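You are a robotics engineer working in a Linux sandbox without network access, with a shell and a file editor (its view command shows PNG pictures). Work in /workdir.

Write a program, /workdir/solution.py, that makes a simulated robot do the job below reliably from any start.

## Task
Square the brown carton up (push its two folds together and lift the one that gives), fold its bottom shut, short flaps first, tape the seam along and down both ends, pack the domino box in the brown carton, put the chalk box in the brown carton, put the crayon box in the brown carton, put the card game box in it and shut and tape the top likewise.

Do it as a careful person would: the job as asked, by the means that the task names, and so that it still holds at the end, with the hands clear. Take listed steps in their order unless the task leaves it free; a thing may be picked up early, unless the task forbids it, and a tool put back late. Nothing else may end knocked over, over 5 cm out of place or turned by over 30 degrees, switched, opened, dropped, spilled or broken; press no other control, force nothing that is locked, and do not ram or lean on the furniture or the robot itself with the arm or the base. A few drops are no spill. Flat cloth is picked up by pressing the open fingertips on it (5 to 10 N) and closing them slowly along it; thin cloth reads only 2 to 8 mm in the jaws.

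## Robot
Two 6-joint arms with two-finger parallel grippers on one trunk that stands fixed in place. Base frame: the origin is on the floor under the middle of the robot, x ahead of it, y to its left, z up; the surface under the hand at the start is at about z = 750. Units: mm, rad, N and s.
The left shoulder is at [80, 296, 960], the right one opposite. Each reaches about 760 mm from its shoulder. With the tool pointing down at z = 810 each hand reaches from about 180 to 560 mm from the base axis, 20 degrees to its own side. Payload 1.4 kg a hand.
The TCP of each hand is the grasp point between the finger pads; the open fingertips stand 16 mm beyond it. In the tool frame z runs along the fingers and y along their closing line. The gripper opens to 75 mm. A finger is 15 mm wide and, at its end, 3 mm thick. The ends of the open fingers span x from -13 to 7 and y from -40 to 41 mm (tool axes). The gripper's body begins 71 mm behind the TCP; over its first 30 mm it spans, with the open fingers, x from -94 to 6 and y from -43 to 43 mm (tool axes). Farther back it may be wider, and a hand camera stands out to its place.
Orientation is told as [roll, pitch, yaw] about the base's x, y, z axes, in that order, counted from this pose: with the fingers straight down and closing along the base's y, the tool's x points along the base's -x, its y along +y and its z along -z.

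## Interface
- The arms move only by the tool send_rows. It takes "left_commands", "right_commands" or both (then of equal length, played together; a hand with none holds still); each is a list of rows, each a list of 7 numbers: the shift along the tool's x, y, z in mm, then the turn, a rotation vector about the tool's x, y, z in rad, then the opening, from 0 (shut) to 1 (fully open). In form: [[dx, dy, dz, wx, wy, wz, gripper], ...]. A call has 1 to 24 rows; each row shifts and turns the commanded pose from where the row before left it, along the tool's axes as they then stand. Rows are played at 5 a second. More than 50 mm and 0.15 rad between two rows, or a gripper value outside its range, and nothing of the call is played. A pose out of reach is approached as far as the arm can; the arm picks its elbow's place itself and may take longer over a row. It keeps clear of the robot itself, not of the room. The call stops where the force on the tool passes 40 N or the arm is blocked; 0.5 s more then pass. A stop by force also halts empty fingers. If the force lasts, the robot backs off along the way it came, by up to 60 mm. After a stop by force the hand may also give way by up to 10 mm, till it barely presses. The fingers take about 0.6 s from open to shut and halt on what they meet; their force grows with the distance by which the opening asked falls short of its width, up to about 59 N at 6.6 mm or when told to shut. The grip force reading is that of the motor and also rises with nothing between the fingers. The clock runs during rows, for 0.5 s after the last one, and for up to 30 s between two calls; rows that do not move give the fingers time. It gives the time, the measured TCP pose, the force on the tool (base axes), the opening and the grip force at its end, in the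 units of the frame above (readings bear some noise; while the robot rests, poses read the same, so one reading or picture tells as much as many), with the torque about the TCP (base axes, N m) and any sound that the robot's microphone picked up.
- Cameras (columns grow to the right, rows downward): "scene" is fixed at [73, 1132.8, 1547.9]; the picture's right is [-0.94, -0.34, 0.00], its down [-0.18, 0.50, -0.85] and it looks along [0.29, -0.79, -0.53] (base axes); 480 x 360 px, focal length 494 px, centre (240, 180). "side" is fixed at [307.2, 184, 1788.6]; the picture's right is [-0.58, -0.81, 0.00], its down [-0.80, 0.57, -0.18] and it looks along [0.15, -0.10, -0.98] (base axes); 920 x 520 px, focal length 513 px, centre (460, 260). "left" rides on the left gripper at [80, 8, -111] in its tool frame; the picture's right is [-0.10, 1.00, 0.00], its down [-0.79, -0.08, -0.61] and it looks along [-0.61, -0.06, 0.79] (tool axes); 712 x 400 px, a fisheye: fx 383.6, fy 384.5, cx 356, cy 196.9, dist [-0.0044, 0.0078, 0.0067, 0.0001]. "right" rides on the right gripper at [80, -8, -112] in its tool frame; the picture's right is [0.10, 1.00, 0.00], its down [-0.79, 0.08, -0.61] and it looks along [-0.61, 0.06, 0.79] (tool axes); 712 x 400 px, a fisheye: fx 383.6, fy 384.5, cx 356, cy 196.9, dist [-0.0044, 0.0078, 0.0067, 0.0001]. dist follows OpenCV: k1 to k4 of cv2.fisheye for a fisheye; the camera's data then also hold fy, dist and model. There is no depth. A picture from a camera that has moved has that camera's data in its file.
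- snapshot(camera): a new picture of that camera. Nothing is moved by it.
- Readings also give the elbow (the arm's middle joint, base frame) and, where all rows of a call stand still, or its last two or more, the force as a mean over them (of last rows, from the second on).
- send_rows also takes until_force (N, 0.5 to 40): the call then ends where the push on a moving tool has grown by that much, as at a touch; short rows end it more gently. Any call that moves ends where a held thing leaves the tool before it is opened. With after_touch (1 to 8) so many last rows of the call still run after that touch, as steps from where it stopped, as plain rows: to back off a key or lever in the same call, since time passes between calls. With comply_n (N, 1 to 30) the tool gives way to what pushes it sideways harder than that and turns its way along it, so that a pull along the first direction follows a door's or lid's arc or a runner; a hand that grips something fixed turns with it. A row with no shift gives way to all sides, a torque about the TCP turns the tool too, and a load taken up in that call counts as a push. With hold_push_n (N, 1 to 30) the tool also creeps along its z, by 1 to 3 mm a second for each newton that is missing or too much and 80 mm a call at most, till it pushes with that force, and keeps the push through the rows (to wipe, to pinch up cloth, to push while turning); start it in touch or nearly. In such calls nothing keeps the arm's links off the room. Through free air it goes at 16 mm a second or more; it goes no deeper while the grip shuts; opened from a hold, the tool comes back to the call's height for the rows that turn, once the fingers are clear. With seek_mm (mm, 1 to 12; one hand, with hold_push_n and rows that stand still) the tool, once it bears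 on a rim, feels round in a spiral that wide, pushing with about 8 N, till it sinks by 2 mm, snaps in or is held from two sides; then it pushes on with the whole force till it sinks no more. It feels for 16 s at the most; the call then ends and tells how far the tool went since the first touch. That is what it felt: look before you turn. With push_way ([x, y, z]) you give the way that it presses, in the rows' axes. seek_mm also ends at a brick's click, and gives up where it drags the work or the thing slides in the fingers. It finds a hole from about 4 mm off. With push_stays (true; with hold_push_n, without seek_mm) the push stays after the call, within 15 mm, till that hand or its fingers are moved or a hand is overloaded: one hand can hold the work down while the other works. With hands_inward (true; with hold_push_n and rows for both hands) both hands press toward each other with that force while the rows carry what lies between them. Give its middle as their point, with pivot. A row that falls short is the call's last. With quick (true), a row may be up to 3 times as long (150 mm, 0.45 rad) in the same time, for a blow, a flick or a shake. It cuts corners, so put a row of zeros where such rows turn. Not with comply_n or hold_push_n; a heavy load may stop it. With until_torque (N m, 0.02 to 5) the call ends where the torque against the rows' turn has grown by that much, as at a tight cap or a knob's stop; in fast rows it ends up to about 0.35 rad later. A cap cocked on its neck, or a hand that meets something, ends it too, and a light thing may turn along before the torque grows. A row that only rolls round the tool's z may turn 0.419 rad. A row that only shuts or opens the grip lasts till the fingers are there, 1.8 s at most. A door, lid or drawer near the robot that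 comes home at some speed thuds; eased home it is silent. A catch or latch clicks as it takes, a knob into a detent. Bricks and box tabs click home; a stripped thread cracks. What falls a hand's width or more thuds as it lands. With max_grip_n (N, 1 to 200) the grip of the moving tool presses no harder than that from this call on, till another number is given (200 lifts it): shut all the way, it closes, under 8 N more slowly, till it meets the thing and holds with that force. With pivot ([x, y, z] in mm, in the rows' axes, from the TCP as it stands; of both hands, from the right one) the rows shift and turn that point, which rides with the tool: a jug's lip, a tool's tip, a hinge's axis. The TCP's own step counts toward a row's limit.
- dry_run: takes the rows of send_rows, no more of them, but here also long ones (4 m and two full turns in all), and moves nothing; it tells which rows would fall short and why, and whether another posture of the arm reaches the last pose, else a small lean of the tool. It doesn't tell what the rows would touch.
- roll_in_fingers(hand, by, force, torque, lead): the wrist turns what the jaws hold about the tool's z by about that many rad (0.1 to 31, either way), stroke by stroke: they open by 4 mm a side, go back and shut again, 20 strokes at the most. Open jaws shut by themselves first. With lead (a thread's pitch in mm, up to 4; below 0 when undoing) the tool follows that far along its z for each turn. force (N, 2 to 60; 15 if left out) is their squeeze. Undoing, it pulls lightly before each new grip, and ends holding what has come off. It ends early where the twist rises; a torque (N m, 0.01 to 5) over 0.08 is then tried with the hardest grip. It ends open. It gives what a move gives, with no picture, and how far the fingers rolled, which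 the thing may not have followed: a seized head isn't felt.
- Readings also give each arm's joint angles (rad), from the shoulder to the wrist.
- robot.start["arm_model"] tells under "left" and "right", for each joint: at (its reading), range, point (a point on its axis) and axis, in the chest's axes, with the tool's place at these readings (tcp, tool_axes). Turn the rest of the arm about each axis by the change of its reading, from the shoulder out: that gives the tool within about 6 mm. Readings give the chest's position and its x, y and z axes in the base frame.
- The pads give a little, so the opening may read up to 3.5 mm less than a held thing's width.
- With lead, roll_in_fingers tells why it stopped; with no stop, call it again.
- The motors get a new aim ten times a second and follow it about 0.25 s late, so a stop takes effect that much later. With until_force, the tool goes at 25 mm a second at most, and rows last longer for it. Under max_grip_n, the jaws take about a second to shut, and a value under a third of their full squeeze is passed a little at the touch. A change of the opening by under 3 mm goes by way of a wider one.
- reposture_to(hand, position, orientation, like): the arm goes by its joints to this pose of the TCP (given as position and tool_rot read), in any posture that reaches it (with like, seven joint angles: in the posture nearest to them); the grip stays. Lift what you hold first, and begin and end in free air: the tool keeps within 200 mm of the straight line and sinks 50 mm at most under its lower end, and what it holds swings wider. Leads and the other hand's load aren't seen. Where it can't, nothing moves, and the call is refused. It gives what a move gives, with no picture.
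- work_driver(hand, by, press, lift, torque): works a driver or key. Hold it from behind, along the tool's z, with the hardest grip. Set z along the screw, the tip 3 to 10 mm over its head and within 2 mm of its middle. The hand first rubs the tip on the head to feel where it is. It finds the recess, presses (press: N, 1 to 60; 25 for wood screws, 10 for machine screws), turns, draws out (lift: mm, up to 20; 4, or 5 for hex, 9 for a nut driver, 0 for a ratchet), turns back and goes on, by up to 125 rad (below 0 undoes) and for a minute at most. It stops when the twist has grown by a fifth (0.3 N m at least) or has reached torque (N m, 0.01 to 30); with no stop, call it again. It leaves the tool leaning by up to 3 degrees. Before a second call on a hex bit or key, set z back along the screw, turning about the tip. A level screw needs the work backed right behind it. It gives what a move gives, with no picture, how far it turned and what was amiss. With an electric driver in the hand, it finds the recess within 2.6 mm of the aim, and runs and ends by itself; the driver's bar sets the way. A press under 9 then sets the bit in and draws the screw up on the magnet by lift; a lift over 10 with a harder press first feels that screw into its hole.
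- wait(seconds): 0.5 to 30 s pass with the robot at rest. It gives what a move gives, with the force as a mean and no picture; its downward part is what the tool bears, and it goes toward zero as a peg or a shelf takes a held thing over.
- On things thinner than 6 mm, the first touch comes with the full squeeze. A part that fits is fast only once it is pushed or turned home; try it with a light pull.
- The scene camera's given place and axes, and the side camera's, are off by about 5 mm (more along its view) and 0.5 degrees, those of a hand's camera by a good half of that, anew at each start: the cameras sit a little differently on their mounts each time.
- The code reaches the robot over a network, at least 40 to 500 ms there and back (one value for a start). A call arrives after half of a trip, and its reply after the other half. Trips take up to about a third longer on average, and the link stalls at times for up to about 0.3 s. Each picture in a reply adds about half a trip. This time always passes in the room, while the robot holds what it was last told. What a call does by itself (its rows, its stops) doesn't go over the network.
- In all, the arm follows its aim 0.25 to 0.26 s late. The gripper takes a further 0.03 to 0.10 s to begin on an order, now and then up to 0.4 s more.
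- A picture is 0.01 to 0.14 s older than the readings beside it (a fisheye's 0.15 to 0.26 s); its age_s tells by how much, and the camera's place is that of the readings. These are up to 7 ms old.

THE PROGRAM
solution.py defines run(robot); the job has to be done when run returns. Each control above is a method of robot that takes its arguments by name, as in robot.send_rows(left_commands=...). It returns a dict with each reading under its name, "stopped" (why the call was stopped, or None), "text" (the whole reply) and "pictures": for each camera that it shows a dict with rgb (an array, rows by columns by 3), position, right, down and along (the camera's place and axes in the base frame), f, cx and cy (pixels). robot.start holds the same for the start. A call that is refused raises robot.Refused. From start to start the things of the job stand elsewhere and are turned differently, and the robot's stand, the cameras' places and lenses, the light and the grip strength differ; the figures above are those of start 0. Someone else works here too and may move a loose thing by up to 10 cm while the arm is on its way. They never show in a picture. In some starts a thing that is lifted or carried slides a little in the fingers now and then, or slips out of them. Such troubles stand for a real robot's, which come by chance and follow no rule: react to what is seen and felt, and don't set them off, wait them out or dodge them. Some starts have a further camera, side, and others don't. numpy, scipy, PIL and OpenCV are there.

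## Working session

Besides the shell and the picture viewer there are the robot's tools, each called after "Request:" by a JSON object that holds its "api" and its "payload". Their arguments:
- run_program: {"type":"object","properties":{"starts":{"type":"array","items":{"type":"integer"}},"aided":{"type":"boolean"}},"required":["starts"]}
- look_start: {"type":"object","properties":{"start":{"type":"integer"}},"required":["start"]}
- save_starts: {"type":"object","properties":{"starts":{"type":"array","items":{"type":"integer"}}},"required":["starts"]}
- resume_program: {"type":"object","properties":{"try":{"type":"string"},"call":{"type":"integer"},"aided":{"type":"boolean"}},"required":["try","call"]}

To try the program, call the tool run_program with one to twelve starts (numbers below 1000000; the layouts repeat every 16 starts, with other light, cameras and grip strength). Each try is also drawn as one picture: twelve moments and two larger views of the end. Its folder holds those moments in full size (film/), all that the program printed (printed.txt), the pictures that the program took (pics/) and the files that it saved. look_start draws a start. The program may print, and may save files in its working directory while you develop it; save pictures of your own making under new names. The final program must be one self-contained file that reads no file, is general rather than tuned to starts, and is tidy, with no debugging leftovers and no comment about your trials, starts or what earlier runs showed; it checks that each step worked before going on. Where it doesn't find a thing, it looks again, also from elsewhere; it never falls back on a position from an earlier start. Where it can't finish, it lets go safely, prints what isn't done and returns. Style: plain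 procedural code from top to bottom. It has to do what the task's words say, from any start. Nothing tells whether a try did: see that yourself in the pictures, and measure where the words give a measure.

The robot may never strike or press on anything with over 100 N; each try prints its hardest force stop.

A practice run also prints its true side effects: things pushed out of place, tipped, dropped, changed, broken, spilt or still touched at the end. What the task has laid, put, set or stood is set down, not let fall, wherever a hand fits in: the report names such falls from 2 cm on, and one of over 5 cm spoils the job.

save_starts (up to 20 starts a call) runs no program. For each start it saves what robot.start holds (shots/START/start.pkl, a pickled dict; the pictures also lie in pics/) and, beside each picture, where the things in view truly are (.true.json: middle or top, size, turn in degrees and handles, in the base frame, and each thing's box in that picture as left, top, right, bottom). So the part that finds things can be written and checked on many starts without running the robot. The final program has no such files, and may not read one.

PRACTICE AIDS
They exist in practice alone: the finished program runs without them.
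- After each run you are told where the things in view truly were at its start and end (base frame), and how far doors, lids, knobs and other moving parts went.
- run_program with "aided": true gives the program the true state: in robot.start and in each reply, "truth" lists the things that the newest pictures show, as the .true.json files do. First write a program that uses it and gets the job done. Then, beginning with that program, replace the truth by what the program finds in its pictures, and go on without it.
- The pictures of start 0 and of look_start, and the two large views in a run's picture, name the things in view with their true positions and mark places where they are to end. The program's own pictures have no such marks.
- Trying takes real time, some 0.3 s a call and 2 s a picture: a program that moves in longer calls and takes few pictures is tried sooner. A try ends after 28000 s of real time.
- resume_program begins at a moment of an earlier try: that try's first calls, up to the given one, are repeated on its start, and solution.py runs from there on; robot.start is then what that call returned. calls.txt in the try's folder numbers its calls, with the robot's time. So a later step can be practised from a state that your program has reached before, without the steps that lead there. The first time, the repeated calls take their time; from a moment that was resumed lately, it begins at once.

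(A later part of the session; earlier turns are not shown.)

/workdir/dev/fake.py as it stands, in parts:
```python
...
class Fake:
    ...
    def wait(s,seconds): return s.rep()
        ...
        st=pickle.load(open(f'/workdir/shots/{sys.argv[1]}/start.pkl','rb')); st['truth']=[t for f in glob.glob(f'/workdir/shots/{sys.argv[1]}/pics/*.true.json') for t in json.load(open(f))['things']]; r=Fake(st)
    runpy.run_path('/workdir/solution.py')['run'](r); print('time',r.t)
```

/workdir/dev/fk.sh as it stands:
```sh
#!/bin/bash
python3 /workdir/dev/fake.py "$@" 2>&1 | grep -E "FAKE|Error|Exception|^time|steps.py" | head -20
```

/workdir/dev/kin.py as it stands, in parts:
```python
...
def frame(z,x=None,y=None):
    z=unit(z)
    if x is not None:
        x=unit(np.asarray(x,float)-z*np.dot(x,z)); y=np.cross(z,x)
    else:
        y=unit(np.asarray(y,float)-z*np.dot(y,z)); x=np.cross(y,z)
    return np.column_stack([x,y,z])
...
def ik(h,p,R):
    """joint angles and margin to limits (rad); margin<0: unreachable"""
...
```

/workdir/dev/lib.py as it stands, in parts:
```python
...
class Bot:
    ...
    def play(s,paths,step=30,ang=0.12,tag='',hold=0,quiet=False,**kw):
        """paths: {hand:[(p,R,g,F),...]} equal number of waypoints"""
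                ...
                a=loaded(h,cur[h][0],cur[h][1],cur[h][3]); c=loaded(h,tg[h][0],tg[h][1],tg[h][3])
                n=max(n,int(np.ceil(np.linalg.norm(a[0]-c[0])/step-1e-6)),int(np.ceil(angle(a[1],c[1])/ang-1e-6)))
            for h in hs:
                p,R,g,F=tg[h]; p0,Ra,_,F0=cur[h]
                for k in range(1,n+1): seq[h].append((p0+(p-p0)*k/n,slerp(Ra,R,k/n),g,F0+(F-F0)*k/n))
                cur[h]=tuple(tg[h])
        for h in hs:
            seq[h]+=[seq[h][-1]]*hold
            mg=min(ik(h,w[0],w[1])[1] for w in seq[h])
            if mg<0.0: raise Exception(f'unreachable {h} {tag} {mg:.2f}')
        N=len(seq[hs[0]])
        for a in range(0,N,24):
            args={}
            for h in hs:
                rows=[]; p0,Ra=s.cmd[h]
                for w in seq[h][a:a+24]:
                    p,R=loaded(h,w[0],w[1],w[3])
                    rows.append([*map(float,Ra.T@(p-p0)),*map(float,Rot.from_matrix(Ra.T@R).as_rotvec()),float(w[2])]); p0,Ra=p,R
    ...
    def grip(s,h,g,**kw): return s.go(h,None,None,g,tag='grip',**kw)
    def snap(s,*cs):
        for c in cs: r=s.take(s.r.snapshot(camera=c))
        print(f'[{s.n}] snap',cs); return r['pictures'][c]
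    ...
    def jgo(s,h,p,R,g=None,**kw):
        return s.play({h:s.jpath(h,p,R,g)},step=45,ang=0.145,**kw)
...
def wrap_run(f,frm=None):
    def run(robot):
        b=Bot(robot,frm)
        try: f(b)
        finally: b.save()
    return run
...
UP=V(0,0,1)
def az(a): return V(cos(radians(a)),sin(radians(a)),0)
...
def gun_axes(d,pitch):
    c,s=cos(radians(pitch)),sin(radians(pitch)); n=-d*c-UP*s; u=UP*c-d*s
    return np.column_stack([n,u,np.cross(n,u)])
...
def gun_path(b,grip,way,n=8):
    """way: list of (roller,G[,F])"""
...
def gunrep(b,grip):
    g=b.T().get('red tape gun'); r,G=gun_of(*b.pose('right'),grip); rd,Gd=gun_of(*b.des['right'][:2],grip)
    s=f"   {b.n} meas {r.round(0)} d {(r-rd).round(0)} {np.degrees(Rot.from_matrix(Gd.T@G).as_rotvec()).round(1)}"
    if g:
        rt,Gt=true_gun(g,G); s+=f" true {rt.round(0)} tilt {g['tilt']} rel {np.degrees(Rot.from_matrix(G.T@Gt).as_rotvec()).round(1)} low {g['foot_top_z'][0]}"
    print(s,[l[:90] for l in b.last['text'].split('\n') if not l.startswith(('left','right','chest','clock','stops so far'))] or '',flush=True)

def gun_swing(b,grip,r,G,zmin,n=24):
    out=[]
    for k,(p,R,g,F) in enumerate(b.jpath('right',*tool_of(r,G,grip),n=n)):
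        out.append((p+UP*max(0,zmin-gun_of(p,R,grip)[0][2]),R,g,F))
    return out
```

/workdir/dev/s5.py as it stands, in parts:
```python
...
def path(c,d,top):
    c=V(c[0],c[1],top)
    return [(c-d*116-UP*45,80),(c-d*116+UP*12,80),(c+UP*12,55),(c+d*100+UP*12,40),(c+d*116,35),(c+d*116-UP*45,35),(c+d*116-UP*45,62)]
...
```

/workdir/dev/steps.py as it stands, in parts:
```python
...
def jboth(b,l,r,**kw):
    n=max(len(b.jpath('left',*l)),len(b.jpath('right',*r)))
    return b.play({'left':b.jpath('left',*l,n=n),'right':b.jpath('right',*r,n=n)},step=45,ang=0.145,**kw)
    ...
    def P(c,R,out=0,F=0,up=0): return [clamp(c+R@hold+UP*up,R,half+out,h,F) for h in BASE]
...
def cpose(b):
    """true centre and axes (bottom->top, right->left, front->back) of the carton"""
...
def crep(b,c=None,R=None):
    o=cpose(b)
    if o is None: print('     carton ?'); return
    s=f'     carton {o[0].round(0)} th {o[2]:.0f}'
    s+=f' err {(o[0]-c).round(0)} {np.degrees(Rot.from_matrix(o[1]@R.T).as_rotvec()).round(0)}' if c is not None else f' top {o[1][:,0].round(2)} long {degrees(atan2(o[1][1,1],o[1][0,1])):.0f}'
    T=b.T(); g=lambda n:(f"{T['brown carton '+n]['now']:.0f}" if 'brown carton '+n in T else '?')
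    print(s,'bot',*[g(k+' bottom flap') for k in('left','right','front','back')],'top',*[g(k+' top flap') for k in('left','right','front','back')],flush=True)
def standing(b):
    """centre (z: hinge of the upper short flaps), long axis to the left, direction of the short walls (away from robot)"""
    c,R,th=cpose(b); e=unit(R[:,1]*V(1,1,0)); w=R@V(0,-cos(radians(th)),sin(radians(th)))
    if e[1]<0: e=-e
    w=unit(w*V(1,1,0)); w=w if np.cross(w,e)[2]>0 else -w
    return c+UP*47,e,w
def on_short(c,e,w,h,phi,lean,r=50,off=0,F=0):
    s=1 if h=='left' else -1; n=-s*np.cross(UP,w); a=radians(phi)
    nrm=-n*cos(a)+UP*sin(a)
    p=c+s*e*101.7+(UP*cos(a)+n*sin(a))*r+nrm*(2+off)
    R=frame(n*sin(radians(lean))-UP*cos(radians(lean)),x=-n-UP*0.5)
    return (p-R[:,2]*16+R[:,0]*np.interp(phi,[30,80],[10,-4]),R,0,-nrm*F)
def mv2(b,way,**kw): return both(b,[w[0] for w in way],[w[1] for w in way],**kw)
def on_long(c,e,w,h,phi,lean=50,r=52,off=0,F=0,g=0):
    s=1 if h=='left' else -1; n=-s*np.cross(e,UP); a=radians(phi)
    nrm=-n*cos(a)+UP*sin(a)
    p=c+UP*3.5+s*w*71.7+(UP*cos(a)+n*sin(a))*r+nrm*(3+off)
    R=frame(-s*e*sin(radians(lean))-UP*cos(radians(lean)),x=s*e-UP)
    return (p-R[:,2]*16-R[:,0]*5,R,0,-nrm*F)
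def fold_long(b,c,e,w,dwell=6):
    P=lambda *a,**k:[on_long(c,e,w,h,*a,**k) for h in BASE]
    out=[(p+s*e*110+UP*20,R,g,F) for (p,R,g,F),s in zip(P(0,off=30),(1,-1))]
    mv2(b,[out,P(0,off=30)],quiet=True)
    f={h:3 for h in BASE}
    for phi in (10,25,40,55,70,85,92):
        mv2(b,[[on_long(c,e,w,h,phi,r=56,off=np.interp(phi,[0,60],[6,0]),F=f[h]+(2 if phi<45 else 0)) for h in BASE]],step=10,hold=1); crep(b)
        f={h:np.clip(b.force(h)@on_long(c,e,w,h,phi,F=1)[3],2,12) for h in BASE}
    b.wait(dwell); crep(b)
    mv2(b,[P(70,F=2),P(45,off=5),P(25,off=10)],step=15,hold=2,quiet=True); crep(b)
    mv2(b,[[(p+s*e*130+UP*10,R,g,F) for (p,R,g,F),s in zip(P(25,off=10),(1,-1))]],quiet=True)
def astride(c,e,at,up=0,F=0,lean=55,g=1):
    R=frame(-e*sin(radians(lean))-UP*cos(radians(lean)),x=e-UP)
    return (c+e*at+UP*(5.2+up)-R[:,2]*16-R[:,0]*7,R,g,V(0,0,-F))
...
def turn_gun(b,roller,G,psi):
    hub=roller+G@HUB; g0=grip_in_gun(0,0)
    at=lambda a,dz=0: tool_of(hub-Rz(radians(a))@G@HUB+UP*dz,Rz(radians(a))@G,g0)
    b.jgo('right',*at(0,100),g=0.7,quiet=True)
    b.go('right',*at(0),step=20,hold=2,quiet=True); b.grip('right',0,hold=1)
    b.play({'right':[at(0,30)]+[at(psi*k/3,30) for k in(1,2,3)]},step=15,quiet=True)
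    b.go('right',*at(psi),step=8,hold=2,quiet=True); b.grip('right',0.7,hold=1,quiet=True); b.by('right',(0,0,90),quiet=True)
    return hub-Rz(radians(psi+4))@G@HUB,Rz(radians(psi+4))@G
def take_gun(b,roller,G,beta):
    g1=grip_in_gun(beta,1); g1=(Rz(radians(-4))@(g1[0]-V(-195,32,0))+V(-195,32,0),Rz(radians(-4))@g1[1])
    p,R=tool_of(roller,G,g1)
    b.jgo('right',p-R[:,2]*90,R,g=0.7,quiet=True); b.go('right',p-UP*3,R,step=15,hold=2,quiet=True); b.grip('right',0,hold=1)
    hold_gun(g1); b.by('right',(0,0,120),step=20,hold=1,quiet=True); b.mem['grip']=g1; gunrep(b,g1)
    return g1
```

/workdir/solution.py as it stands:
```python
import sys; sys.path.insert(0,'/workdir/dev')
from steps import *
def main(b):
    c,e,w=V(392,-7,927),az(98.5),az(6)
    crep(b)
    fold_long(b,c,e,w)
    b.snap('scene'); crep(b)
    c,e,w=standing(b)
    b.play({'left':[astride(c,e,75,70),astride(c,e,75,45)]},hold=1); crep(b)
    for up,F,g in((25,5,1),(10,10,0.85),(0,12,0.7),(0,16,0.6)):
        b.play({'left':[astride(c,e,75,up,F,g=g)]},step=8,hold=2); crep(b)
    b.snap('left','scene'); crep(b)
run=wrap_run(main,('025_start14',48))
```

Request:
{"api": "resume_program", "payload": {"try": "025_start14", "call": 48, "aided": true}}

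```text
start 14: the program ran to its end; ended at 172 s after 19 calls; force stops 0; side effects: toy carton left bottom is still touched; toy carton front bottom is still touched; picture: runs/027_start14/film.png
truly, at the start (base frame, mm): domino box middle [502.0, 206.0, 777.0], turned 116.0 degrees; brown carton inside top [345.0, 30.0, 832.0], turned -90.0 degrees; chalk box middle [300.0, -275.0, 774.0], turned 2.0 degrees; crayon box middle [313.0, 296.0, 773.0], turned -127.0 degrees; card game box middle [499.0, -278.0, 771.0], turned -105.0 degrees; brown carton back bottom flap middle [304.0, -110.0, 770.0], turned to 0.0 degrees (shut 90.0, open 0.0); brown carton left bottom flap middle [308.0, 60.0, 767.0], turned to 0.0 degrees (shut 90.0, open 0.0); brown carton back wall middle [390.0, -110.0, 770.0], turned to 178.0 degrees (shut 90.0, open 0.0); brown carton left wall middle [390.0, 60.0, 767.0], turned to 2.0 degrees (shut 90.0, open 0.0); brown carton front bottom flap middle [304.0, 30.0, 761.0], turned to 0.0 degrees (shut 90.0, open 0.0); black work board middle [390.0, -40.0, 754.0], turned -90.0 degrees; brown carton back top flap middle [476.0, -110.0, 770.0], turned to 0.0 degrees (shut 90.0, open 0.0); brown carton left top flap middle [472.0, 60.0, 767.0], turned to 0.0 degrees (shut 90.0, open 0.0); brown carton front top flap middle [476.0, 30.0, 761.0], turned to 0.0 degrees (shut 90.0, open 0.0); base tier left door middle [368.0, 434.0, 871.0], turned to 0.0 degrees (shut 0.0, open 150.0); red tape gun middle [398.0, -400.0, 788.0], turned 0.0 degrees
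truly, at the end (base frame, mm): brown carton middle [334.0, -17.0, 880.0], turned -82.0 degrees; domino box middle [502.0, 206.0, 777.0], turned 116.0 degrees; brown carton inside top [405.0, -7.0, 925.0], turned -82.0 degrees; chalk box middle [300.0, -275.0, 774.0], turned 2.0 degrees; crayon box middle [313.0, 296.0, 773.0], turned -127.0 degrees; card game box middle [499.0, -278.0, 771.0], turned -105.0 degrees; brown carton left bottom flap middle [395.0, 55.0, 925.0], turned to 93.4 degrees (shut 90.0, open 0.0); brown carton left wall middle [392.0, 91.0, 880.0], turned to 87.2 degrees (shut 90.0, open 0.0); brown carton front bottom flap middle [358.0, -13.0, 957.0], turned to 42.7 degrees (shut 90.0, open 0.0); brown carton right bottom flap middle [416.0, -75.0, 926.0], turned to 92.6 degrees (shut 90.0, open 0.0); brown carton back bottom flap middle [465.0, -5.0, 964.0], turned to 21.0 degrees (shut 90.0, open 0.0); brown carton right wall middle [420.0, -111.0, 880.0], turned to 87.2 degrees (shut 90.0, open 0.0); brown carton left top flap middle [392.0, 90.0, 798.0], turned to 1.3 degrees (shut 90.0, open 0.0); brown carton back wall middle [477.0, -3.0, 880.0], turned to 92.8 degrees (shut 90.0, open 0.0); brown carton front top flap middle [334.0, -17.0, 794.0], turned to -0.8 degrees (shut 90.0, open 0.0); brown carton back top flap middle [475.0, -4.0, 794.0], turned to 3.2 degrees (shut 90.0, open 0.0)
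truly, parts that move: brown carton back bottom flap turns from 90 (shut) to 0 (open) degrees: 0 at the start, -1.4 to 40.6 on the way, 21 at the end; brown carton left bottom flap turns from 90 (shut) to 0 (open) degrees: 0 at the start, 0 to 98.9 on the way, 93.4 at the end; brown carton back wall turns from 90 (shut) to 0 (open) degrees: 178 at the start, 92.5 to 178 on the way, 92.8 at the end; brown carton left wall turns from 90 (shut) to 0 (open) degrees: 2 at the start, 2 to 87.5 on the way, 87.2 at the end; brown carton front bottom flap turns from 90 (shut) to 0 (open) degrees: 0 at the start, -1.5 to 90.4 on the way, 42.7 at the end; brown carton back top flap turns from 90 (shut) to 0 (open) degrees: 0 at the start, -4 to 8.5 on the way, 3.2 at the end; brown carton left top flap turns from 90 (shut) to 0 (open) degrees: 0 at the start, 0 to 1.3 on the way, 1.3 at the end; brown carton front top flap turns from 90 (shut) to 0 (open) degrees: 0 at the start, -3.9 to 9.8 on the way, -0.8 at the end

[53 t=147.5]  l p=(435,14,974) d=(17,11,-6) dr=(1,-1,4) F=(-6.7,-1.8,-4.9) w=0.3 | r p=(352,-23,978) d=(-13,-6,-2) dr=(-1,2,2) F=(6.2,2.8,-7.5) w=0.0 
     carton [393. -11. 880.] th 87 top [-0. -0. -1.] long 99 bot 90 93 50 40 top ? -0 0 4
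[54 t=148.9]  l p=(443,19,962) d=(32,17,-5) dr=(2,-4,6) F=(-8.0,-1.8,-5.2) w=0.3 | r p=(351,-21,964) d=(-22,-5,-3) dr=(-2,4,2) F=(6.2,2.4,-10.4) w=0.0 
     carton [393. -11. 880.] th 87 top [-0. -0. -1.] long 99 bot 90 93 65 38 top ? -0 0 4
[55 t=150.5]  l p=(437,18,955) d=(30,17,3) dr=(2,-5,6) F=(-4.7,-3.3,-7.5) w=0.3 | r p=(362,-18,948) d=(-15,-3,-4) dr=(-1,3,1) F=(2.6,0.9,-11.9) w=0.0 
     carton [381. -13. 880.] th 87 top [ 0.  0. -1.] long 99 bot 90 93 90 39 top ? -0 10 -4
[56 t=151.7]  l p=(439,17,953) d=(32,15,8) dr=(1,-5,6) F=(-3.3,-3.7,-9.0) w=0.3 | r p=(361,-15,948) d=(-17,0,2) dr=(0,3,2) F=(1.8,0.8,-13.6) w=0.0 
     carton [381. -13. 880.] th 87 top [ 0.01  0.   -1.  ] long 99 bot 90 93 90 40 top 1 ? 10 -4
[57 t=158.2] wait l p=(438,16,953) d=(32,15,7) dr=(1,-5,6) F=(-3.3,-3.7,-8.9) w=0.3 | r p=(360,-15,948) d=(-17,0,2) dr=(0,3,2) F=(1.8,0.8,-13.6) w=0.0 
     carton [381. -13. 880.] th 87 top [ 0.01  0.   -1.  ] long 99 bot 90 93 90 40 top 1 ? 10 -4
     carton [391. -12. 880.] th 87 top [-0. -0. -1.] long 99 bot 90 93 53 21 top ? -0 2 1
[60] snap ('scene',)
     carton [391. -12. 880.] th 87 top [-0. -0. -1.] long 99 bot 90 93 53 21 top 1 -0 2 ?
[61 t=164.5]  l p=(378,73,992) d=(0,2,-0) dr=(-0,-0,-0) F=(-0.0,-0.2,-0.4) w=74.8 
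     carton [391. -12. 880.] th 87 top [-0. -0. -1.] long 99 bot 90 93 53 21 top 1 -0 2 ?
[62 t=166.7]  l p=(365,79,956) d=(-13,8,-17) dr=(2,4,1) F=(0.8,-0.5,-2.3) w=74.8 
     carton [394. -11. 880.] th 87 top [ 0. -0. -1.] long 99 bot 90 93 56 21 top 1 ? -0 3
[63 t=168.7]  l p=(354,78,939) d=(-24,7,-18) dr=(2,7,0) F=(2.1,-0.5,-7.9) w=63.9 
     carton [401.  -9. 880.] th 87 top [-0.  0. -1.] long 98 bot 97 93 53 21 top 1 ? -2 7
[64 t=170.7]  l p=(352,74,938) d=(-26,3,-9) dr=(0,8,-0) F=(3.3,-1.5,-13.2) w=53.1 
     carton [403.  -9. 880.] th 87 top [-0. -0. -1.] long 98 bot 97 93 50 21 top 1 ? -4 8
[65 t=172.0]  l p=(349,70,943) d=(0,0,0) dr=(0,0,0) F=(0.0,0.1,0.1) w=47.7 ['stopped in row 4 (left hand): the held thing left the tool; the commanded pose is now the measured o']
     carton [404. -10. 880.] th 87 top [-0.  0. -1.] long 98 bot 94 93 43 21 top 1 ? -0 2
[67] snap ('left', 'scene')
     carton [404. -10. 880.] th 87 top [-0.  0. -1.] long 98 bot 94 93 43 21 top 1 ? -0 2
```

```bash
cd /workdir; python3 - <<'E'
s=open('dev/steps.py').read()
a=s.index('    f={h:3 for h in BASE}'); e=s.index("    b.wait(dwell); crep(b)\n    mv2(b,[P(70")
s=s[:a]+'''    for phi,F in ((10,3),(22,6),(35,8),(50,9),(65,10),(80,10),(92,11)):
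        mv2(b,[[on_long(c,e,w,h,phi,r=60,off=np.interp(phi,[0,60],[4,0]),F=F) for h in BASE]],step=10,hold=1); crep(b)
'''+s[e:]
open('dev/steps.py','w').write(s)
E
sed -i 's/fold_long(b,c,e,w)/fold_long(b,c,e,w,12)/; s/((25,5,1),(10,10,0.85),(0,12,0.7),(0,16,0.6))/((25,4,0.7),(12,10,0.7),(0,14,0.7),(0,18,0.7))/; s/astride(c,e,75,70),astride(c,e,75,45)/astride(c,e,75,70,g=0.7),astride(c,e,75,45,g=0.7)/' solution.py; dev/fk.sh 025_start14 48
```

```text
time 28.5
```

Request:
{"api": "resume_program", "payload": {"try": "025_start14", "call": 48, "aided": true}}

```text
start 14: the program ran to its end; ended at 179 s after 19 calls; force stops 0; side effects: toy carton front bottom is still touched; picture: runs/028_start14/film.png
truly, at the start (base frame, mm): domino box middle [502.0, 206.0, 777.0], turned 116.0 degrees; brown carton inside top [345.0, 30.0, 832.0], turned -90.0 degrees; chalk box middle [300.0, -275.0, 774.0], turned 2.0 degrees; crayon box middle [313.0, 296.0, 773.0], turned -127.0 degrees; card game box middle [499.0, -278.0, 771.0], turned -105.0 degrees; brown carton back bottom flap middle [304.0, -110.0, 770.0], turned to 0.0 degrees (shut 90.0, open 0.0); brown carton left bottom flap middle [308.0, 60.0, 767.0], turned to 0.0 degrees (shut 90.0, open 0.0); brown carton back wall middle [390.0, -110.0, 770.0], turned to 178.0 degrees (shut 90.0, open 0.0); brown carton left wall middle [390.0, 60.0, 767.0], turned to 2.0 degrees (shut 90.0, open 0.0); brown carton front bottom flap middle [304.0, 30.0, 761.0], turned to 0.0 degrees (shut 90.0, open 0.0); black work board middle [390.0, -40.0, 754.0], turned -90.0 degrees; brown carton back top flap middle [476.0, -110.0, 770.0], turned to 0.0 degrees (shut 90.0, open 0.0);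 brown carton left top flap middle [472.0, 60.0, 767.0], turned to 0.0 degrees (shut 90.0, open 0.0); brown carton front top flap middle [476.0, 30.0, 761.0], turned to 0.0 degrees (shut 90.0, open 0.0); base tier left door middle [368.0, 434.0, 871.0], turned to 0.0 degrees (shut 0.0, open 150.0); red tape gun middle [398.0, -400.0, 788.0], turned 0.0 degrees
truly, at the end (base frame, mm): brown carton middle [324.0, -21.0, 880.0], turned -81.0 degrees; domino box middle [502.0, 206.0, 777.0], turned 116.0 degrees; brown carton inside top [395.0, -9.0, 925.0], turned -81.0 degrees; chalk box middle [300.0, -275.0, 774.0], turned 2.0 degrees; crayon box middle [313.0, 296.0, 773.0], turned -127.0 degrees; card game box middle [499.0, -278.0, 771.0], turned -105.0 degrees; brown carton left bottom flap middle [383.0, 53.0, 927.0], turned to 90.2 degrees (shut 90.0, open 0.0); brown carton left wall middle [379.0, 88.0, 880.0], turned to 87.2 degrees (shut 90.0, open 0.0); brown carton front bottom flap middle [359.0, -15.0, 931.0], turned to 90.3 degrees (shut 90.0, open 0.0); brown carton back bottom flap middle [453.0, -6.0, 964.0], turned to 22.6 degrees (shut 90.0, open 0.0); brown carton right bottom flap middle [408.0, -77.0, 926.0], turned to 92.6 degrees (shut 90.0, open 0.0); brown carton back wall middle [467.0, -4.0, 880.0], turned to 92.8 degrees (shut 90.0, open 0.0); brown carton right wall middle [412.0, -113.0, 880.0], turned to 87.2 degrees (shut 90.0, open 0.0); brown carton left top flap middle [379.0, 87.0, 798.0], turned to 1.2 degrees (shut 90.0, open 0.0); brown carton front top flap middle [324.0, -21.0, 794.0], turned to -0.1 degrees (shut 90.0, open 0.0); brown carton back top flap middle [464.0, -5.0, 794.0], turned to 4.8 degrees (shut 90.0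, open 0.0)
truly, parts that move: brown carton back bottom flap turns from 90 (shut) to 0 (open) degrees: 0 at the start, -1.4 to 43.3 on the way, 22.6 at the end; brown carton left bottom flap turns from 90 (shut) to 0 (open) degrees: 0 at the start, 0 to 98.9 on the way, 90.2 at the end; brown carton back wall turns from 90 (shut) to 0 (open) degrees: 178 at the start, 92.6 to 178 on the way, 92.8 at the end; brown carton left wall turns from 90 (shut) to 0 (open) degrees: 2 at the start, 2 to 87.4 on the way, 87.2 at the end; brown carton front bottom flap turns from 90 (shut) to 0 (open) degrees: 0 at the start, -1.5 to 90.3 on the way, 90.3 at the end; brown carton back top flap turns from 90 (shut) to 0 (open) degrees: 0 at the start, -0.5 to 5 on the way, 4.8 at the end; brown carton left top flap turns from 90 (shut) to 0 (open) degrees: 0 at the start, 0 to 1.3 on the way, 1.2 at the end; brown carton front top flap turns from 90 (shut) to 0 (open) degrees: 0 at the start, -0.3 to 5.4 on the way, -0.1 at the end
,0,-0) F=(6.3,1.2,-3.6) w=0.0 
     carton [393. -13. 880.] th 87 top [-0. -0. -1.] long 99 bot 90 93 40 40 top 1 ? 1 4
[53 t=147.7]  l p=(431,15,976) d=(13,12,-10) dr=(1,1,4) F=(-7.8,-1.9,-5.1) w=0.3 | r p=(353,-23,983) d=(-12,-6,-3) dr=(-2,1,2) F=(7.1,2.7,-7.4) w=0.0 
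     carton [393. -13. 880.] th 87 top [-0.  0. -1.] long 99 bot 90 93 45 41 top 1 ? 1 4
[54 t=149.1]  l p=(439,20,962) d=(29,19,-10) dr=(3,-2,6) F=(-9.1,-2.1,-5.7) w=0.3 | r p=(350,-22,968) d=(-24,-6,-4) dr=(-2,4,3) F=(7.0,2.3,-9.6) w=0.0 
     carton [393. -13. 880.] th 87 top [-0.  0. -1.] long 99 bot 90 93 58 43 top 1 ? 1 4
[55 t=150.4]  l p=(446,24,953) d=(42,23,-5) dr=(3,-5,7) F=(-8.2,-2.6,-6.8) w=0.3 | r p=(347,-19,958) d=(-33,-4,-0) dr=(-1,6,3) F=(6.0,2.5,-12.2) w=0.0 
     carton [393. -13. 880.] th 87 top [ 0.  0. -1.] long 99 bot 90 93 72 42 top 1 ? 1 4
[56 t=151.8]  l p=(447,26,944) d=(45,25,-2) dr=(3,-6,8) F=(-5.9,-3.5,-8.8) w=0.3 | r p=(345,-17,948) d=(-37,-2,2) dr=(-1,7,3) F=(4.3,2.2,-14.1) w=0.0 
     carton [387. -14. 880.] th 87 top [ 0.  0. -1.] long 99 bot 90 93 90 43 top 1 ? 5 -0
[57 t=164.4] wait l p=(447,26,944) d=(44,25,-2) dr=(3,-6,8) F=(-5.9,-3.5,-8.8) w=0.3 | r p=(345,-17,948) d=(-36,-2,2) dr=(-1,7,3) F=(4.3,2.1,-14.0) w=0.0 
     carton [387. -14. 880.] th 87 top [ 0.  0. -1.] long 99 bot 90 93 90 43 top 1 ? 5 -0
     carton [391. -13. 880.] th 87 top [ 0. -0. -1.] long 99 bot 90 93 53 23 top ? -0 2 2
[60] snap ('scene',)
     carton [391. -13. 880.] th 87 top [ 0. -0. -1.] long 99 bot 90 93 53 23 top 1 -0 2 ?
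[61 t=170.7]  l p=(378,71,991) d=(0,1,-1) dr=(0,-0,-0) F=(-0.1,0.0,0.2) w=53.3 
     carton [391. -13. 880.] th 87 top [ 0. -0. -1.] long 99 bot 90 93 53 23 top 1 -0 2 ?
[62 t=172.9]  l p=(368,76,960) d=(-10,6,-13) dr=(2,3,0) F=(0.8,-0.6,-2.2) w=53.3 
     carton [395. -13. 880.] th 87 top [-0. -0. -1.] long 99 bot 90 93 62 23 top 1 ? 0 4
[63 t=175.1]  l p=(363,76,944) d=(-15,6,-16) dr=(2,5,1) F=(0.9,0.2,-7.4) w=53.3 
     carton [396. -12. 880.] th 87 top [-0.  0. -1.] long 99 bot 90 93 85 23 top 1 ? -0 5
[64 t=176.9]  l p=(369,73,940) d=(-9,3,-7) dr=(1,4,1) F=(0.6,-0.2,-13.5) w=52.9 
     carton [396. -12. 880.] th 87 top [-0. -0. -1.] long 99 bot 90 93 90 23 top 1 ? -0 5
[65 t=178.5]  l p=(368,73,939) d=(-9,3,-9) dr=(1,4,1) F=(0.4,0.2,-17.0) w=52.9 
     carton [395. -12. 880.] th 87 top [ 0. -0. -1.] long 99 bot 90 93 90 23 top 1 ? -0 5
[67] snap ('left', 'scene')
     carton [395. -12. 880.] th 87 top [ 0. -0. -1.] long 99 bot 90 93 90 23 top 1 ? -0 5
```

```bash
cd /workdir; cat >> dev/steps.py <<'E'
def on_flap(hinge,n,phi,lean,r=55,off=0,F=0):
    a=radians(phi); nrm=-n*cos(a)+UP*sin(a)
    p=hinge+(UP*cos(a)+n*sin(a))*r+nrm*(2+off)
    R=frame(n*sin(radians(lean))-UP*cos(radians(lean)),x=-n-UP*0.5)
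    return (p-R[:,2]*16+R[:,0]*np.interp(phi,[30,80],[10,-4]),R,0,-nrm*F)
def fold_long(b,c,e,dwell=10,r=55):
    w=np.cross(e,UP)
    P=lambda phi,**k:[on_flap(c+UP*3.5+s*w*71.7,-s*w,phi,np.interp(phi,[0,45,90],[58,50,42]),r,**k) for s in(1,-1)]
    jboth(b,*[x[:3] for x in P(0,off=45)],quiet=True)
    for phi,F in ((5,2),(20,6),(35,8),(50,9),(65,10),(80,10),(92,11)):
        mv2(b,[P(phi,F=F)],step=10,hold=1); crep(b)
    b.wait(dwell); crep(b)
    mv2(b,[P(70,F=2),P(50,off=5),P(35,off=20)],step=15,hold=2,quiet=True); crep(b)
def yaw_to(b,c,e,c1,e1,at=30,lean=45):
    def P(c,e,up=0,g=0):
        R=frame(-e*sin(radians(lean))-UP*cos(radians(lean)),x=e-UP)
        return (c+np.cross(e,UP)*71.7+e*at+UP*(48+up),R,g,Z)
    b.jgo('left',*P(c,e,65)[:2],g=0.8,quiet=True)
    b.play({'left':[P(c,e,0,0.8)]},step=20,hold=1,quiet=True); b.grip('left',0,hold=1); crep(b)
    a0,a1=[degrees(atan2(v[1],v[0])) for v in(e,e1)]
    b.play({'left':[P(c+(c1-c)*k,az(a0+(a1-a0)*k),3*(k<1)) for k in np.linspace(0,1,9)]},step=15,ang=0.1,hold=2); crep(b)
    b.grip('left',0.6,hold=1,quiet=True); b.play({'left':[P(c1,e1,65,0.6)]},quiet=True); crep(b)
E
cat > solution.py <<'E'
import sys; sys.path.insert(0,'/workdir/dev')
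from steps import *
def main(b):
    c,e,w=V(392,-7,927),az(98.5),az(6)
    b.play({'right':[on_short(c,e,w,'right',0,50,off=110)],'left':[on_short(c,e,w,'left',0,50,off=60)]},quiet=True)
    c1,e1=V(390,-10,927),az(155)
    yaw_to(b,c,e,c1,e1)
    c,e,w=standing(b)if cpose(b) else (c1,e1,w)
    if abs(e@e1)<0.9: c,e=c1,e1
    fold_long(b,c,e)
    b.snap('scene'); crep(b)
run=wrap_run(main,('025_start14',48))
E
dev/fk.sh 025_start14 48
```

```text
    if mg<0.0: raise Exception(f'unreachable {h} {tag} {mg:.2f}')
Exception: unreachable right  -0.01
```

```bash
cd /workdir; python3 - <<'E'
s=open('dev/lib.py').read()
s=s.replace("""            mg=min(ik(h,w[0],w[1])[1] for w in seq[h])
            if mg<0.0: raise Exception(f'unreachable {h} {tag} {mg:.2f}')""","""            ms=[ik(h,w[0],w[1])[1] for w in seq[h]]; w=seq[h][np.argmin(ms)]
            if min(ms)<0.0: raise Exception(f'unreachable {h} call {s.n+1} row {np.argmin(ms)}/{len(ms)} {min(ms):.2f} p={w[0].round(0)} z={w[1][:,2].round(2)} t={ik(h,w[0],w[1])[0]}')""")
open('dev/lib.py','w').write(s)
E
dev/fk.sh 025_start14 48
```

```text
    if min(ms)<0.0: raise Exception(f'unreachable {h} call {s.n+1} row {np.argmin(ms)}/{len(ms)} {min(ms):.2f} p={w[0].round(0)} z={w[1][:,2].round(2)} t={ik(h,w[0],w[1])[0]}')
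Exception: unreachable right call 49 row 5/6 -0.01 p=[ 421. -238.  980.] z=[-0.08  0.76 -0.64] t=[-0.1   0.46  1.36  1.55 -0.85 -1.88]
```

```bash
cd /workdir; cat >> dev/steps.py <<'E'
def park(h): return fk(h,V(-0.15 if h=='left' else 0.15,-0.05,1.6,0.9,0,0))
E
python3 - <<'E'
s=open('/workdir/solution.py').read()
s=s.replace("b.play({'right':[on_short(c,e,w,'right',0,50,off=110)],'left':[on_short(c,e,w,'left',0,50,off=60)]},quiet=True)","b.play({h:[on_short(c,e,w,h,0,50,off=40)] for h in BASE},quiet=True); b.jgo('right',*park('right'),quiet=True)")
open('/workdir/solution.py','w').write(s)
import sys; sys.path.insert(0,'/workdir/dev')
from steps import *
print(park('right'))
E
dev/fk.sh 025_start14 48
```

```text
(array([ 425.72, -244.73, 1075.6 ]), array([[-0.76, -0.15,  0.63],
       [-0.12,  0.99,  0.1 ],
       [-0.64,  0.  , -0.77]]))
  File "/workdir/dev/steps.py", line 159, in fold_long
  File "/workdir/dev/steps.py", line 10, in jboth
    if min(ms)<0.0: raise Exception(f'unreachable {h} call {s.n+1} row {np.argmin(ms)}/{len(ms)} {min(ms):.2f} p={w[0].round(0)} z={w[1][:,2].round(2)} t={ik(h,w[0],w[1])[0]}')
Exception: unreachable left call 57 row 20/21 -0.40 p=[448. 115. 985.] z=[-0.36 -0.77 -0.53] t=[-0.18  0.9   0.69  1.94  0.96  2.03]
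```

```bash
cd /workdir; python3 - <<'E'
s=open('dev/steps.py').read()
s=s.replace("def on_flap(hinge,n,phi,lean,r=55,off=0,F=0):","def on_flap(hinge,n,phi,lean,r=55,skew=0,off=0,F=0):")
s=s.replace("""    R=frame(n*sin(radians(lean))-UP*cos(radians(lean)),x=-n-UP*0.5)
    return (p-R[:,2]*16+R[:,0]*np.interp(phi,[30,80],[10,-4]),R,0,-nrm*F)
def fold_long""","""    R=frame(Rz(radians(skew))@n*sin(radians(lean))-UP*cos(radians(lean)),x=-n-UP*0.5)
    return (p-R[:,2]*16+R[:,0]*np.interp(phi,[30,80],[10,-4]),R,0,-nrm*F)
def fold_long""")
s=s.replace("[58,50,42]),r,**k)","[52,48,42]),r,35*(s>0),**k)")
open('dev/steps.py','w').write(s)
E
dev/fk.sh 025_start14 48; cd dev; python3 - <<'E'
from steps import *
for a in (140,155,170):
  e=az(a); w=np.cross(e,UP)
  for c in (V(390,-10,927),V(350,-10,927),V(390,-10,857),V(350,-10,857)):
    print(a,c,[ (sk,np.round([ik('left',*on_flap(c+w*71.7,-w,phi,l,55,sk,off)[:2])[1] for phi,l,off in((0,52,45),(45,48,0),(90,42,0))],2)) for sk in (0,20,35,50)],np.round([ik('right',*on_flap(c-w*71.7,w,phi,l,55,0,off)[:2])[1] for phi,l,off in((0,52,45),(45,48,0),(90,42,0))],2))
E
```

```text
time 35.5
140 [390. -10. 927.] [(0, array([-1.39, -1.03, -0.1 ])), (20, array([-0.17,  0.28,  0.41])), (35, array([0.14, 0.46, 0.55])), (50, array([0.37, 0.61, 0.67]))] [0.65 0.94 1.06]
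140 [350. -10. 927.] [(0, array([-1.09, -0.17,  0.09])), (20, array([-0.02,  0.35,  0.48])), (35, array([0.18, 0.52, 0.62])), (50, array([0.4 , 0.68, 0.74]))] [0.58 0.83 0.94]
140 [390. -10. 857.] [(0, array([-1.19, -0.09,  0.18])), (20, array([-0.05,  0.28,  0.41])), (35, array([0.14, 0.46, 0.55])), (50, array([0.37, 0.61, 0.67]))] [0.41 0.74 0.89]
140 [350. -10. 857.] [(0, array([-0.36,  0.11,  0.32])), (20, array([-0.02,  0.35,  0.48])), (35, array([0.18, 0.52, 0.62])), (50, array([0.4 , 0.68, 0.74]))] [0.32 0.62 0.76]
155 [390. -10. 927.] [(0, array([-0.3 ,  0.11,  0.3 ])), (20, array([0.34, 0.68, 0.77])), (35, array([0.53, 0.81, 0.88])), (50, array([0.7 , 0.92, 0.97]))] [0.8  1.02 1.13]
155 [350. -10. 927.] [(0, array([-0.11,  0.26,  0.43])), (20, array([0.37, 0.74, 0.84])), (35, array([0.57, 0.88, 0.94])), (50, array([0.74, 0.92, 0.96]))] [0.69 0.89 0.99]
155 [390. -10. 857.] [(0, array([0.  , 0.38, 0.56])), (20, array([0.34, 0.68, 0.77])), (35, array([0.53, 0.81, 0.88])), (50, array([0.7 , 0.86, 0.93]))] [0.57 0.82 0.95]
155 [350. -10. 857.] [(0, array([0.15, 0.52, 0.68])), (20, array([0.37, 0.74, 0.84])), (35, array([0.57, 0.86, 0.89])), (50, array([0.69, 0.72, 0.79]))] [0.45 0.69 0.81]
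170 [390. -10. 927.] [(0, array([0.26, 0.55, 0.64])), (20, array([0.72, 0.92, 1.01])), (35, array([0.89, 1.05, 1.12])), (50, array([0.83, 0.97, 1.06]))] [0.7  0.89 0.97]
170 [350. -10. 927.] [(0, array([0.34, 0.65, 0.74])), (20, array([0.74, 0.96, 1.06])), (35, array([0.83, 0.92, 0.99])), (50, array([0.71, 0.87, 0.95]))] [0.72 0.92 1.02]
170 [390. -10. 857.] [(0, array([0.52, 0.74, 0.86])), (20, array([0.72, 0.92, 1.04])), (35, array([0.76, 0.86, 0.95])), (50, array([0.63, 0.79, 0.9 ]))] [0.7  0.89 1.01]
170 [350. -10. 857.] [(0, array([0.55, 0.75, 0.88])), (20, array([0.74, 0.86, 0.92])), (35, array([0.61, 0.72, 0.81])), (50, array([0.5 , 0.67, 0.78]))] [0.71 0.83 0.91]
```

```bash
cd /workdir; sed -i 's/\[52,48,42\]),r,35\*(s>0)/[54,52,50]),r,20*(s>0)/' dev/steps.py; dev/fk.sh 025_start14 48
```

```text
time 35.900000000000006
```

Request:
{"api": "resume_program", "payload": {"try": "025_start14", "call": 48, "aided": true}}

```text
start 14: the program ran to its end; ended at 185 s after 19 calls; force stops 0; side effects: none; picture: runs/029_start14/film.png
truly, at the start (base frame, mm): domino box middle [502.0, 206.0, 777.0], turned 116.0 degrees; brown carton inside top [345.0, 30.0, 832.0], turned -90.0 degrees; chalk box middle [300.0, -275.0, 774.0], turned 2.0 degrees; crayon box middle [313.0, 296.0, 773.0], turned -127.0 degrees; card game box middle [499.0, -278.0, 771.0], turned -105.0 degrees; brown carton back bottom flap middle [304.0, -110.0, 770.0], turned to 0.0 degrees (shut 90.0, open 0.0); brown carton left bottom flap middle [308.0, 60.0, 767.0], turned to 0.0 degrees (shut 90.0, open 0.0); brown carton back wall middle [390.0, -110.0, 770.0], turned to 178.0 degrees (shut 90.0, open 0.0); brown carton left wall middle [390.0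, 60.0, 767.0], turned to 2.0 degrees (shut 90.0, open 0.0); brown carton front bottom flap middle [304.0, 30.0, 761.0], turned to 0.0 degrees (shut 90.0, open 0.0); black work board middle [390.0, -40.0, 754.0], turned -90.0 degrees; brown carton back top flap middle [476.0, -110.0, 770.0], turned to 0.0 degrees (shut 90.0, open 0.0); brown carton left top flap middle [472.0, 60.0, 767.0], turned to 0.0 degrees (shut 90.0, open 0.0); brown carton front top flap middle [476.0, 30.0, 761.0], turned to 0.0 degrees (shut 90.0, open 0.0); base tier left door middle [368.0, 434.0, 871.0], turned to 0.0 degrees (shut 0.0, open 150.0); red tape gun middle [398.0, -400.0, 788.0], turned 0.0 degrees
truly, at the end (base frame, mm): brown carton middle [355.0, -77.0, 880.0], turned -25.0 degrees; domino box middle [502.0, 206.0, 777.0], turned 116.0 degrees; brown carton inside top [384.0, -12.0, 925.0], turned -25.0 degrees; chalk box middle [300.0, -275.0, 774.0], turned 2.0 degrees; crayon box middle [313.0, 296.0, 773.0], turned -127.0 degrees; card game box middle [499.0, -278.0, 771.0], turned -105.0 degrees; brown carton front bottom flap middle [367.0, -51.0, 953.0], turned to 53.2 degrees (shut 90.0, open 0.0); brown carton back bottom flap middle [408.0, 25.0, 953.0], turned to 53.1 degrees (shut 90.0, open 0.0); brown carton back wall middle [420.0, 51.0, 880.0], turned to 92.8 degrees (shut 90.0, open 0.0); brown carton right bottom flap middle [448.0, -39.0, 925.0], turned to 92.9 degrees (shut 90.0, open 0.0); brown carton left bottom flap middle [327.0, 13.0, 925.0], turned to 93.0 degrees (shut 90.0, open 0.0); brown carton right wall middle [480.0, -55.0, 880.0], turned to 87.2 degrees (shut 90.0, open 0.0); brown carton left wall middle [295.0, 30.0, 880.0], turned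 to 87.2 degrees (shut 90.0, open 0.0); brown carton front top flap middle [355.0, -76.0, 794.0], turned to 1.1 degrees (shut 90.0, open 0.0); brown carton back top flap middle [419.0, 49.0, 794.0], turned to 3.3 degrees (shut 90.0, open 0.0); brown carton right top flap middle [480.0, -55.0, 798.0], turned to -0.0 degrees (shut 90.0, open 0.0)
truly, parts that move: brown carton back bottom flap turns from 90 (shut) to 0 (open) degrees: 0 at the start, -1.3 to 90.4 on the way, 53.1 at the end; brown carton left bottom flap turns from 90 (shut) to 0 (open) degrees: 0 at the start, 0 to 98.9 on the way, 93 at the end; brown carton back wall turns from 90 (shut) to 0 (open) degrees: 178 at the start, 92.8 to 178 on the way, 92.8 at the end; brown carton left wall turns from 90 (shut) to 0 (open) degrees: 2 at the start, 2 to 87.2 on the way, 87.2 at the end; brown carton front bottom flap turns from 90 (shut) to 0 (open) degrees: 0 at the start, -1.5 to 90.4 on the way, 53.2 at the end; brown carton back top flap turns from 90 (shut) to 0 (open) degrees: 0 at the start, 0 to 4.3 on the way, 3.3 at the end; brown carton left top flap turns from 90 (shut) to 0 (open) degrees: 0 at the start, 0 to 1.3 on the way, 1.3 at the end; brown carton front top flap turns from 90 (shut) to 0 (open) degrees: 0 at the start, 0 to 4.1 on the way, 1.1 at the end
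0,0,-0) F=(-0.1,0.1,0.1) w=2.6 
     carton [391.  -8. 881.] th 87 top [ 0.01  0.   -1.  ] long 99 bot 98 99 -1 2 top 1 -0 ? 4
[54 t=153.3]  l p=(391,71,971) d=(-2,3,-4) dr=(1,1,-0) F=(-0.1,-0.3,0.8) w=2.6 
     carton [384. -11. 883.] th 87 top [ 0.03 -0.01 -1.  ] long 155 bot 98 98 -1 1 top 1 -0 ? 4
     carton [387. -12. 880.] th 87 top [ 0.  0. -1.] long 155 bot 97 97 -1 1 top 1 ? 1 4
[58 t=162.2]  l p=(419,71,986) d=(-2,2,-2) dr=(-1,1,0) F=(-0.6,-2.0,-0.4) w=0.0 | r p=(351,-90,989) d=(1,2,2) dr=(1,-0,1) F=(0.6,1.0,-0.2) w=0.0 
     carton [387. -12. 880.] th 87 top [-0. -0. -1.] long 156 bot 97 97 4 4 top ? -0 1 4
[59 t=163.6]  l p=(412,58,983) d=(-3,2,-2) dr=(0,1,0) F=(-1.7,-5.8,-2.3) w=0.0 | r p=(356,-78,987) d=(-0,1,2) dr=(0,-0,0) F=(2.9,5.5,-2.9) w=0.0 
     carton [387. -12. 880.] th 87 top [-0. -0. -1.] long 156 bot 93 95 19 20 top ? -0 1 4
[60 t=165.0]  l p=(406,45,974) d=(-4,2,-6) dr=(0,1,0) F=(-2.8,-5.2,-3.3) w=0.0 | r p=(362,-65,980) d=(-0,1,-0) dr=(0,-0,1) F=(2.5,5.0,-4.1) w=0.0 
     carton [388. -12. 880.] th 87 top [-0. -0. -1.] long 156 bot 93 95 38 40 top ? -0 1 4
[61 t=166.3]  l p=(402,37,966) d=(-1,6,-9) dr=(2,1,1) F=(-2.9,-5.7,-5.3) w=0.0 | r p=(366,-57,971) d=(-2,-2,-3) dr=(-1,1,0) F=(2.8,5.7,-6.9) w=0.0 
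     carton [388. -12. 880.] th 87 top [-0.  0. -1.] long 155 bot 93 95 57 56 top 1 ? 0 4
[62 t=167.7]  l p=(398,28,953) d=(-0,7,-12) dr=(3,1,1) F=(-2.8,-3.9,-6.2) w=0.0 | r p=(369,-47,954) d=(-4,-3,-11) dr=(-1,2,0) F=(0.6,1.8,-5.8) w=0.0 
     carton [386. -16. 880.] th 87 top [-0.  0. -1.] long 156 bot 93 94 88 77 top ? -0 4 1
[63 t=169.1]  l p=(389,17,944) d=(-5,3,-11) dr=(2,1,0) F=(-1.1,-0.5,-7.0) w=0.0 | r p=(373,-36,952) d=(-3,1,-4) dr=(-0,1,1) F=(0.5,0.6,-8.7) w=0.0 
     carton [387. -14. 880.] th 87 top [-0. -0. -1.] long 156 bot 93 93 90 90 top 1 ? 2 2
[64 t=170.5]  l p=(395,16,942) d=(1,3,-2) dr=(0,-0,0) F=(-0.1,-0.2,-10.9) w=0.0 | r p=(377,-35,950) d=(1,1,5) dr=(1,-1,1) F=(0.8,0.6,-12.8) w=0.0 
     carton [387. -13. 880.] th 87 top [-0.  0. -1.] long 156 bot 93 93 90 90 top 1 ? 1 3
[65 t=181.1] wait l p=(395,16,942) d=(1,3,-2) dr=(0,-0,0) F=(-0.1,-0.2,-10.9) w=0.0 | r p=(378,-35,950) d=(1,1,5) dr=(1,-1,1) F=(0.8,0.5,-12.7) w=0.0 
     carton [387. -13. 880.] th 87 top [ 0. -0. -1.] long 155 bot 93 93 90 90 top 1 ? 1 3
     carton [387. -13. 880.] th 87 top [-0.  0. -1.] long 156 bot 93 93 53 53 top ? -0 1 3
[67] snap ('scene',)
     carton [387. -13. 880.] th 87 top [-0.  0. -1.] long 156 bot 93 93 53 53 top ? -0 1 3
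```

```bash
cd /workdir; cat > solution.py <<'E'
import sys; sys.path.insert(0,'/workdir/dev')
from steps import *
def main(b):
    c,e=V(387,-13,927),az(155.5); top=c+UP*5.3
    b.play({h:[(b.des[h][0]+np.cross(e,UP)*s*60+UP*30,)] for h,s in(('left',1),('right',-1))},quiet=True)
    r,G=turn_gun(b,V(539,-450,786),np.eye(3),45)
    g1=take_gun(b,r,G,15)
    b.jgo('left',*astride(c,e,70,70)[:2],g=0.75,quiet=True)
    for up,F in((42,0),(25,6),(10,12),(0,16)):
        b.play({'left':[astride(c,e,70,up,F,g=0.75)]},step=8,hold=1); crep(b)
    def mv(way,step=30,hold=2,**kw): b.play({'right':gun_path(b,g1,way)},step=step,hold=hold,quiet=True,**kw); gunrep(b,g1); crep(b)
    G=gun_axes(e,82); r0=top-e*116-UP*45
    b.play({'right':gun_swing(b,g1,r0-e*40,G,849)},step=45,ang=0.145,hold=1,quiet=True); gunrep(b,g1); crep(b)
    b.snap('scene')
    mv([(r0-e*5,G),(r0,G,e*5)],6)
    b.snap('scene')
    mv([(r0+UP*42,G,e*5)],6)
    b.snap('scene')
run=wrap_run(main,('029_start14',67))
E
dev/fk.sh 029_start14 67
```

```text
time 57.2
```

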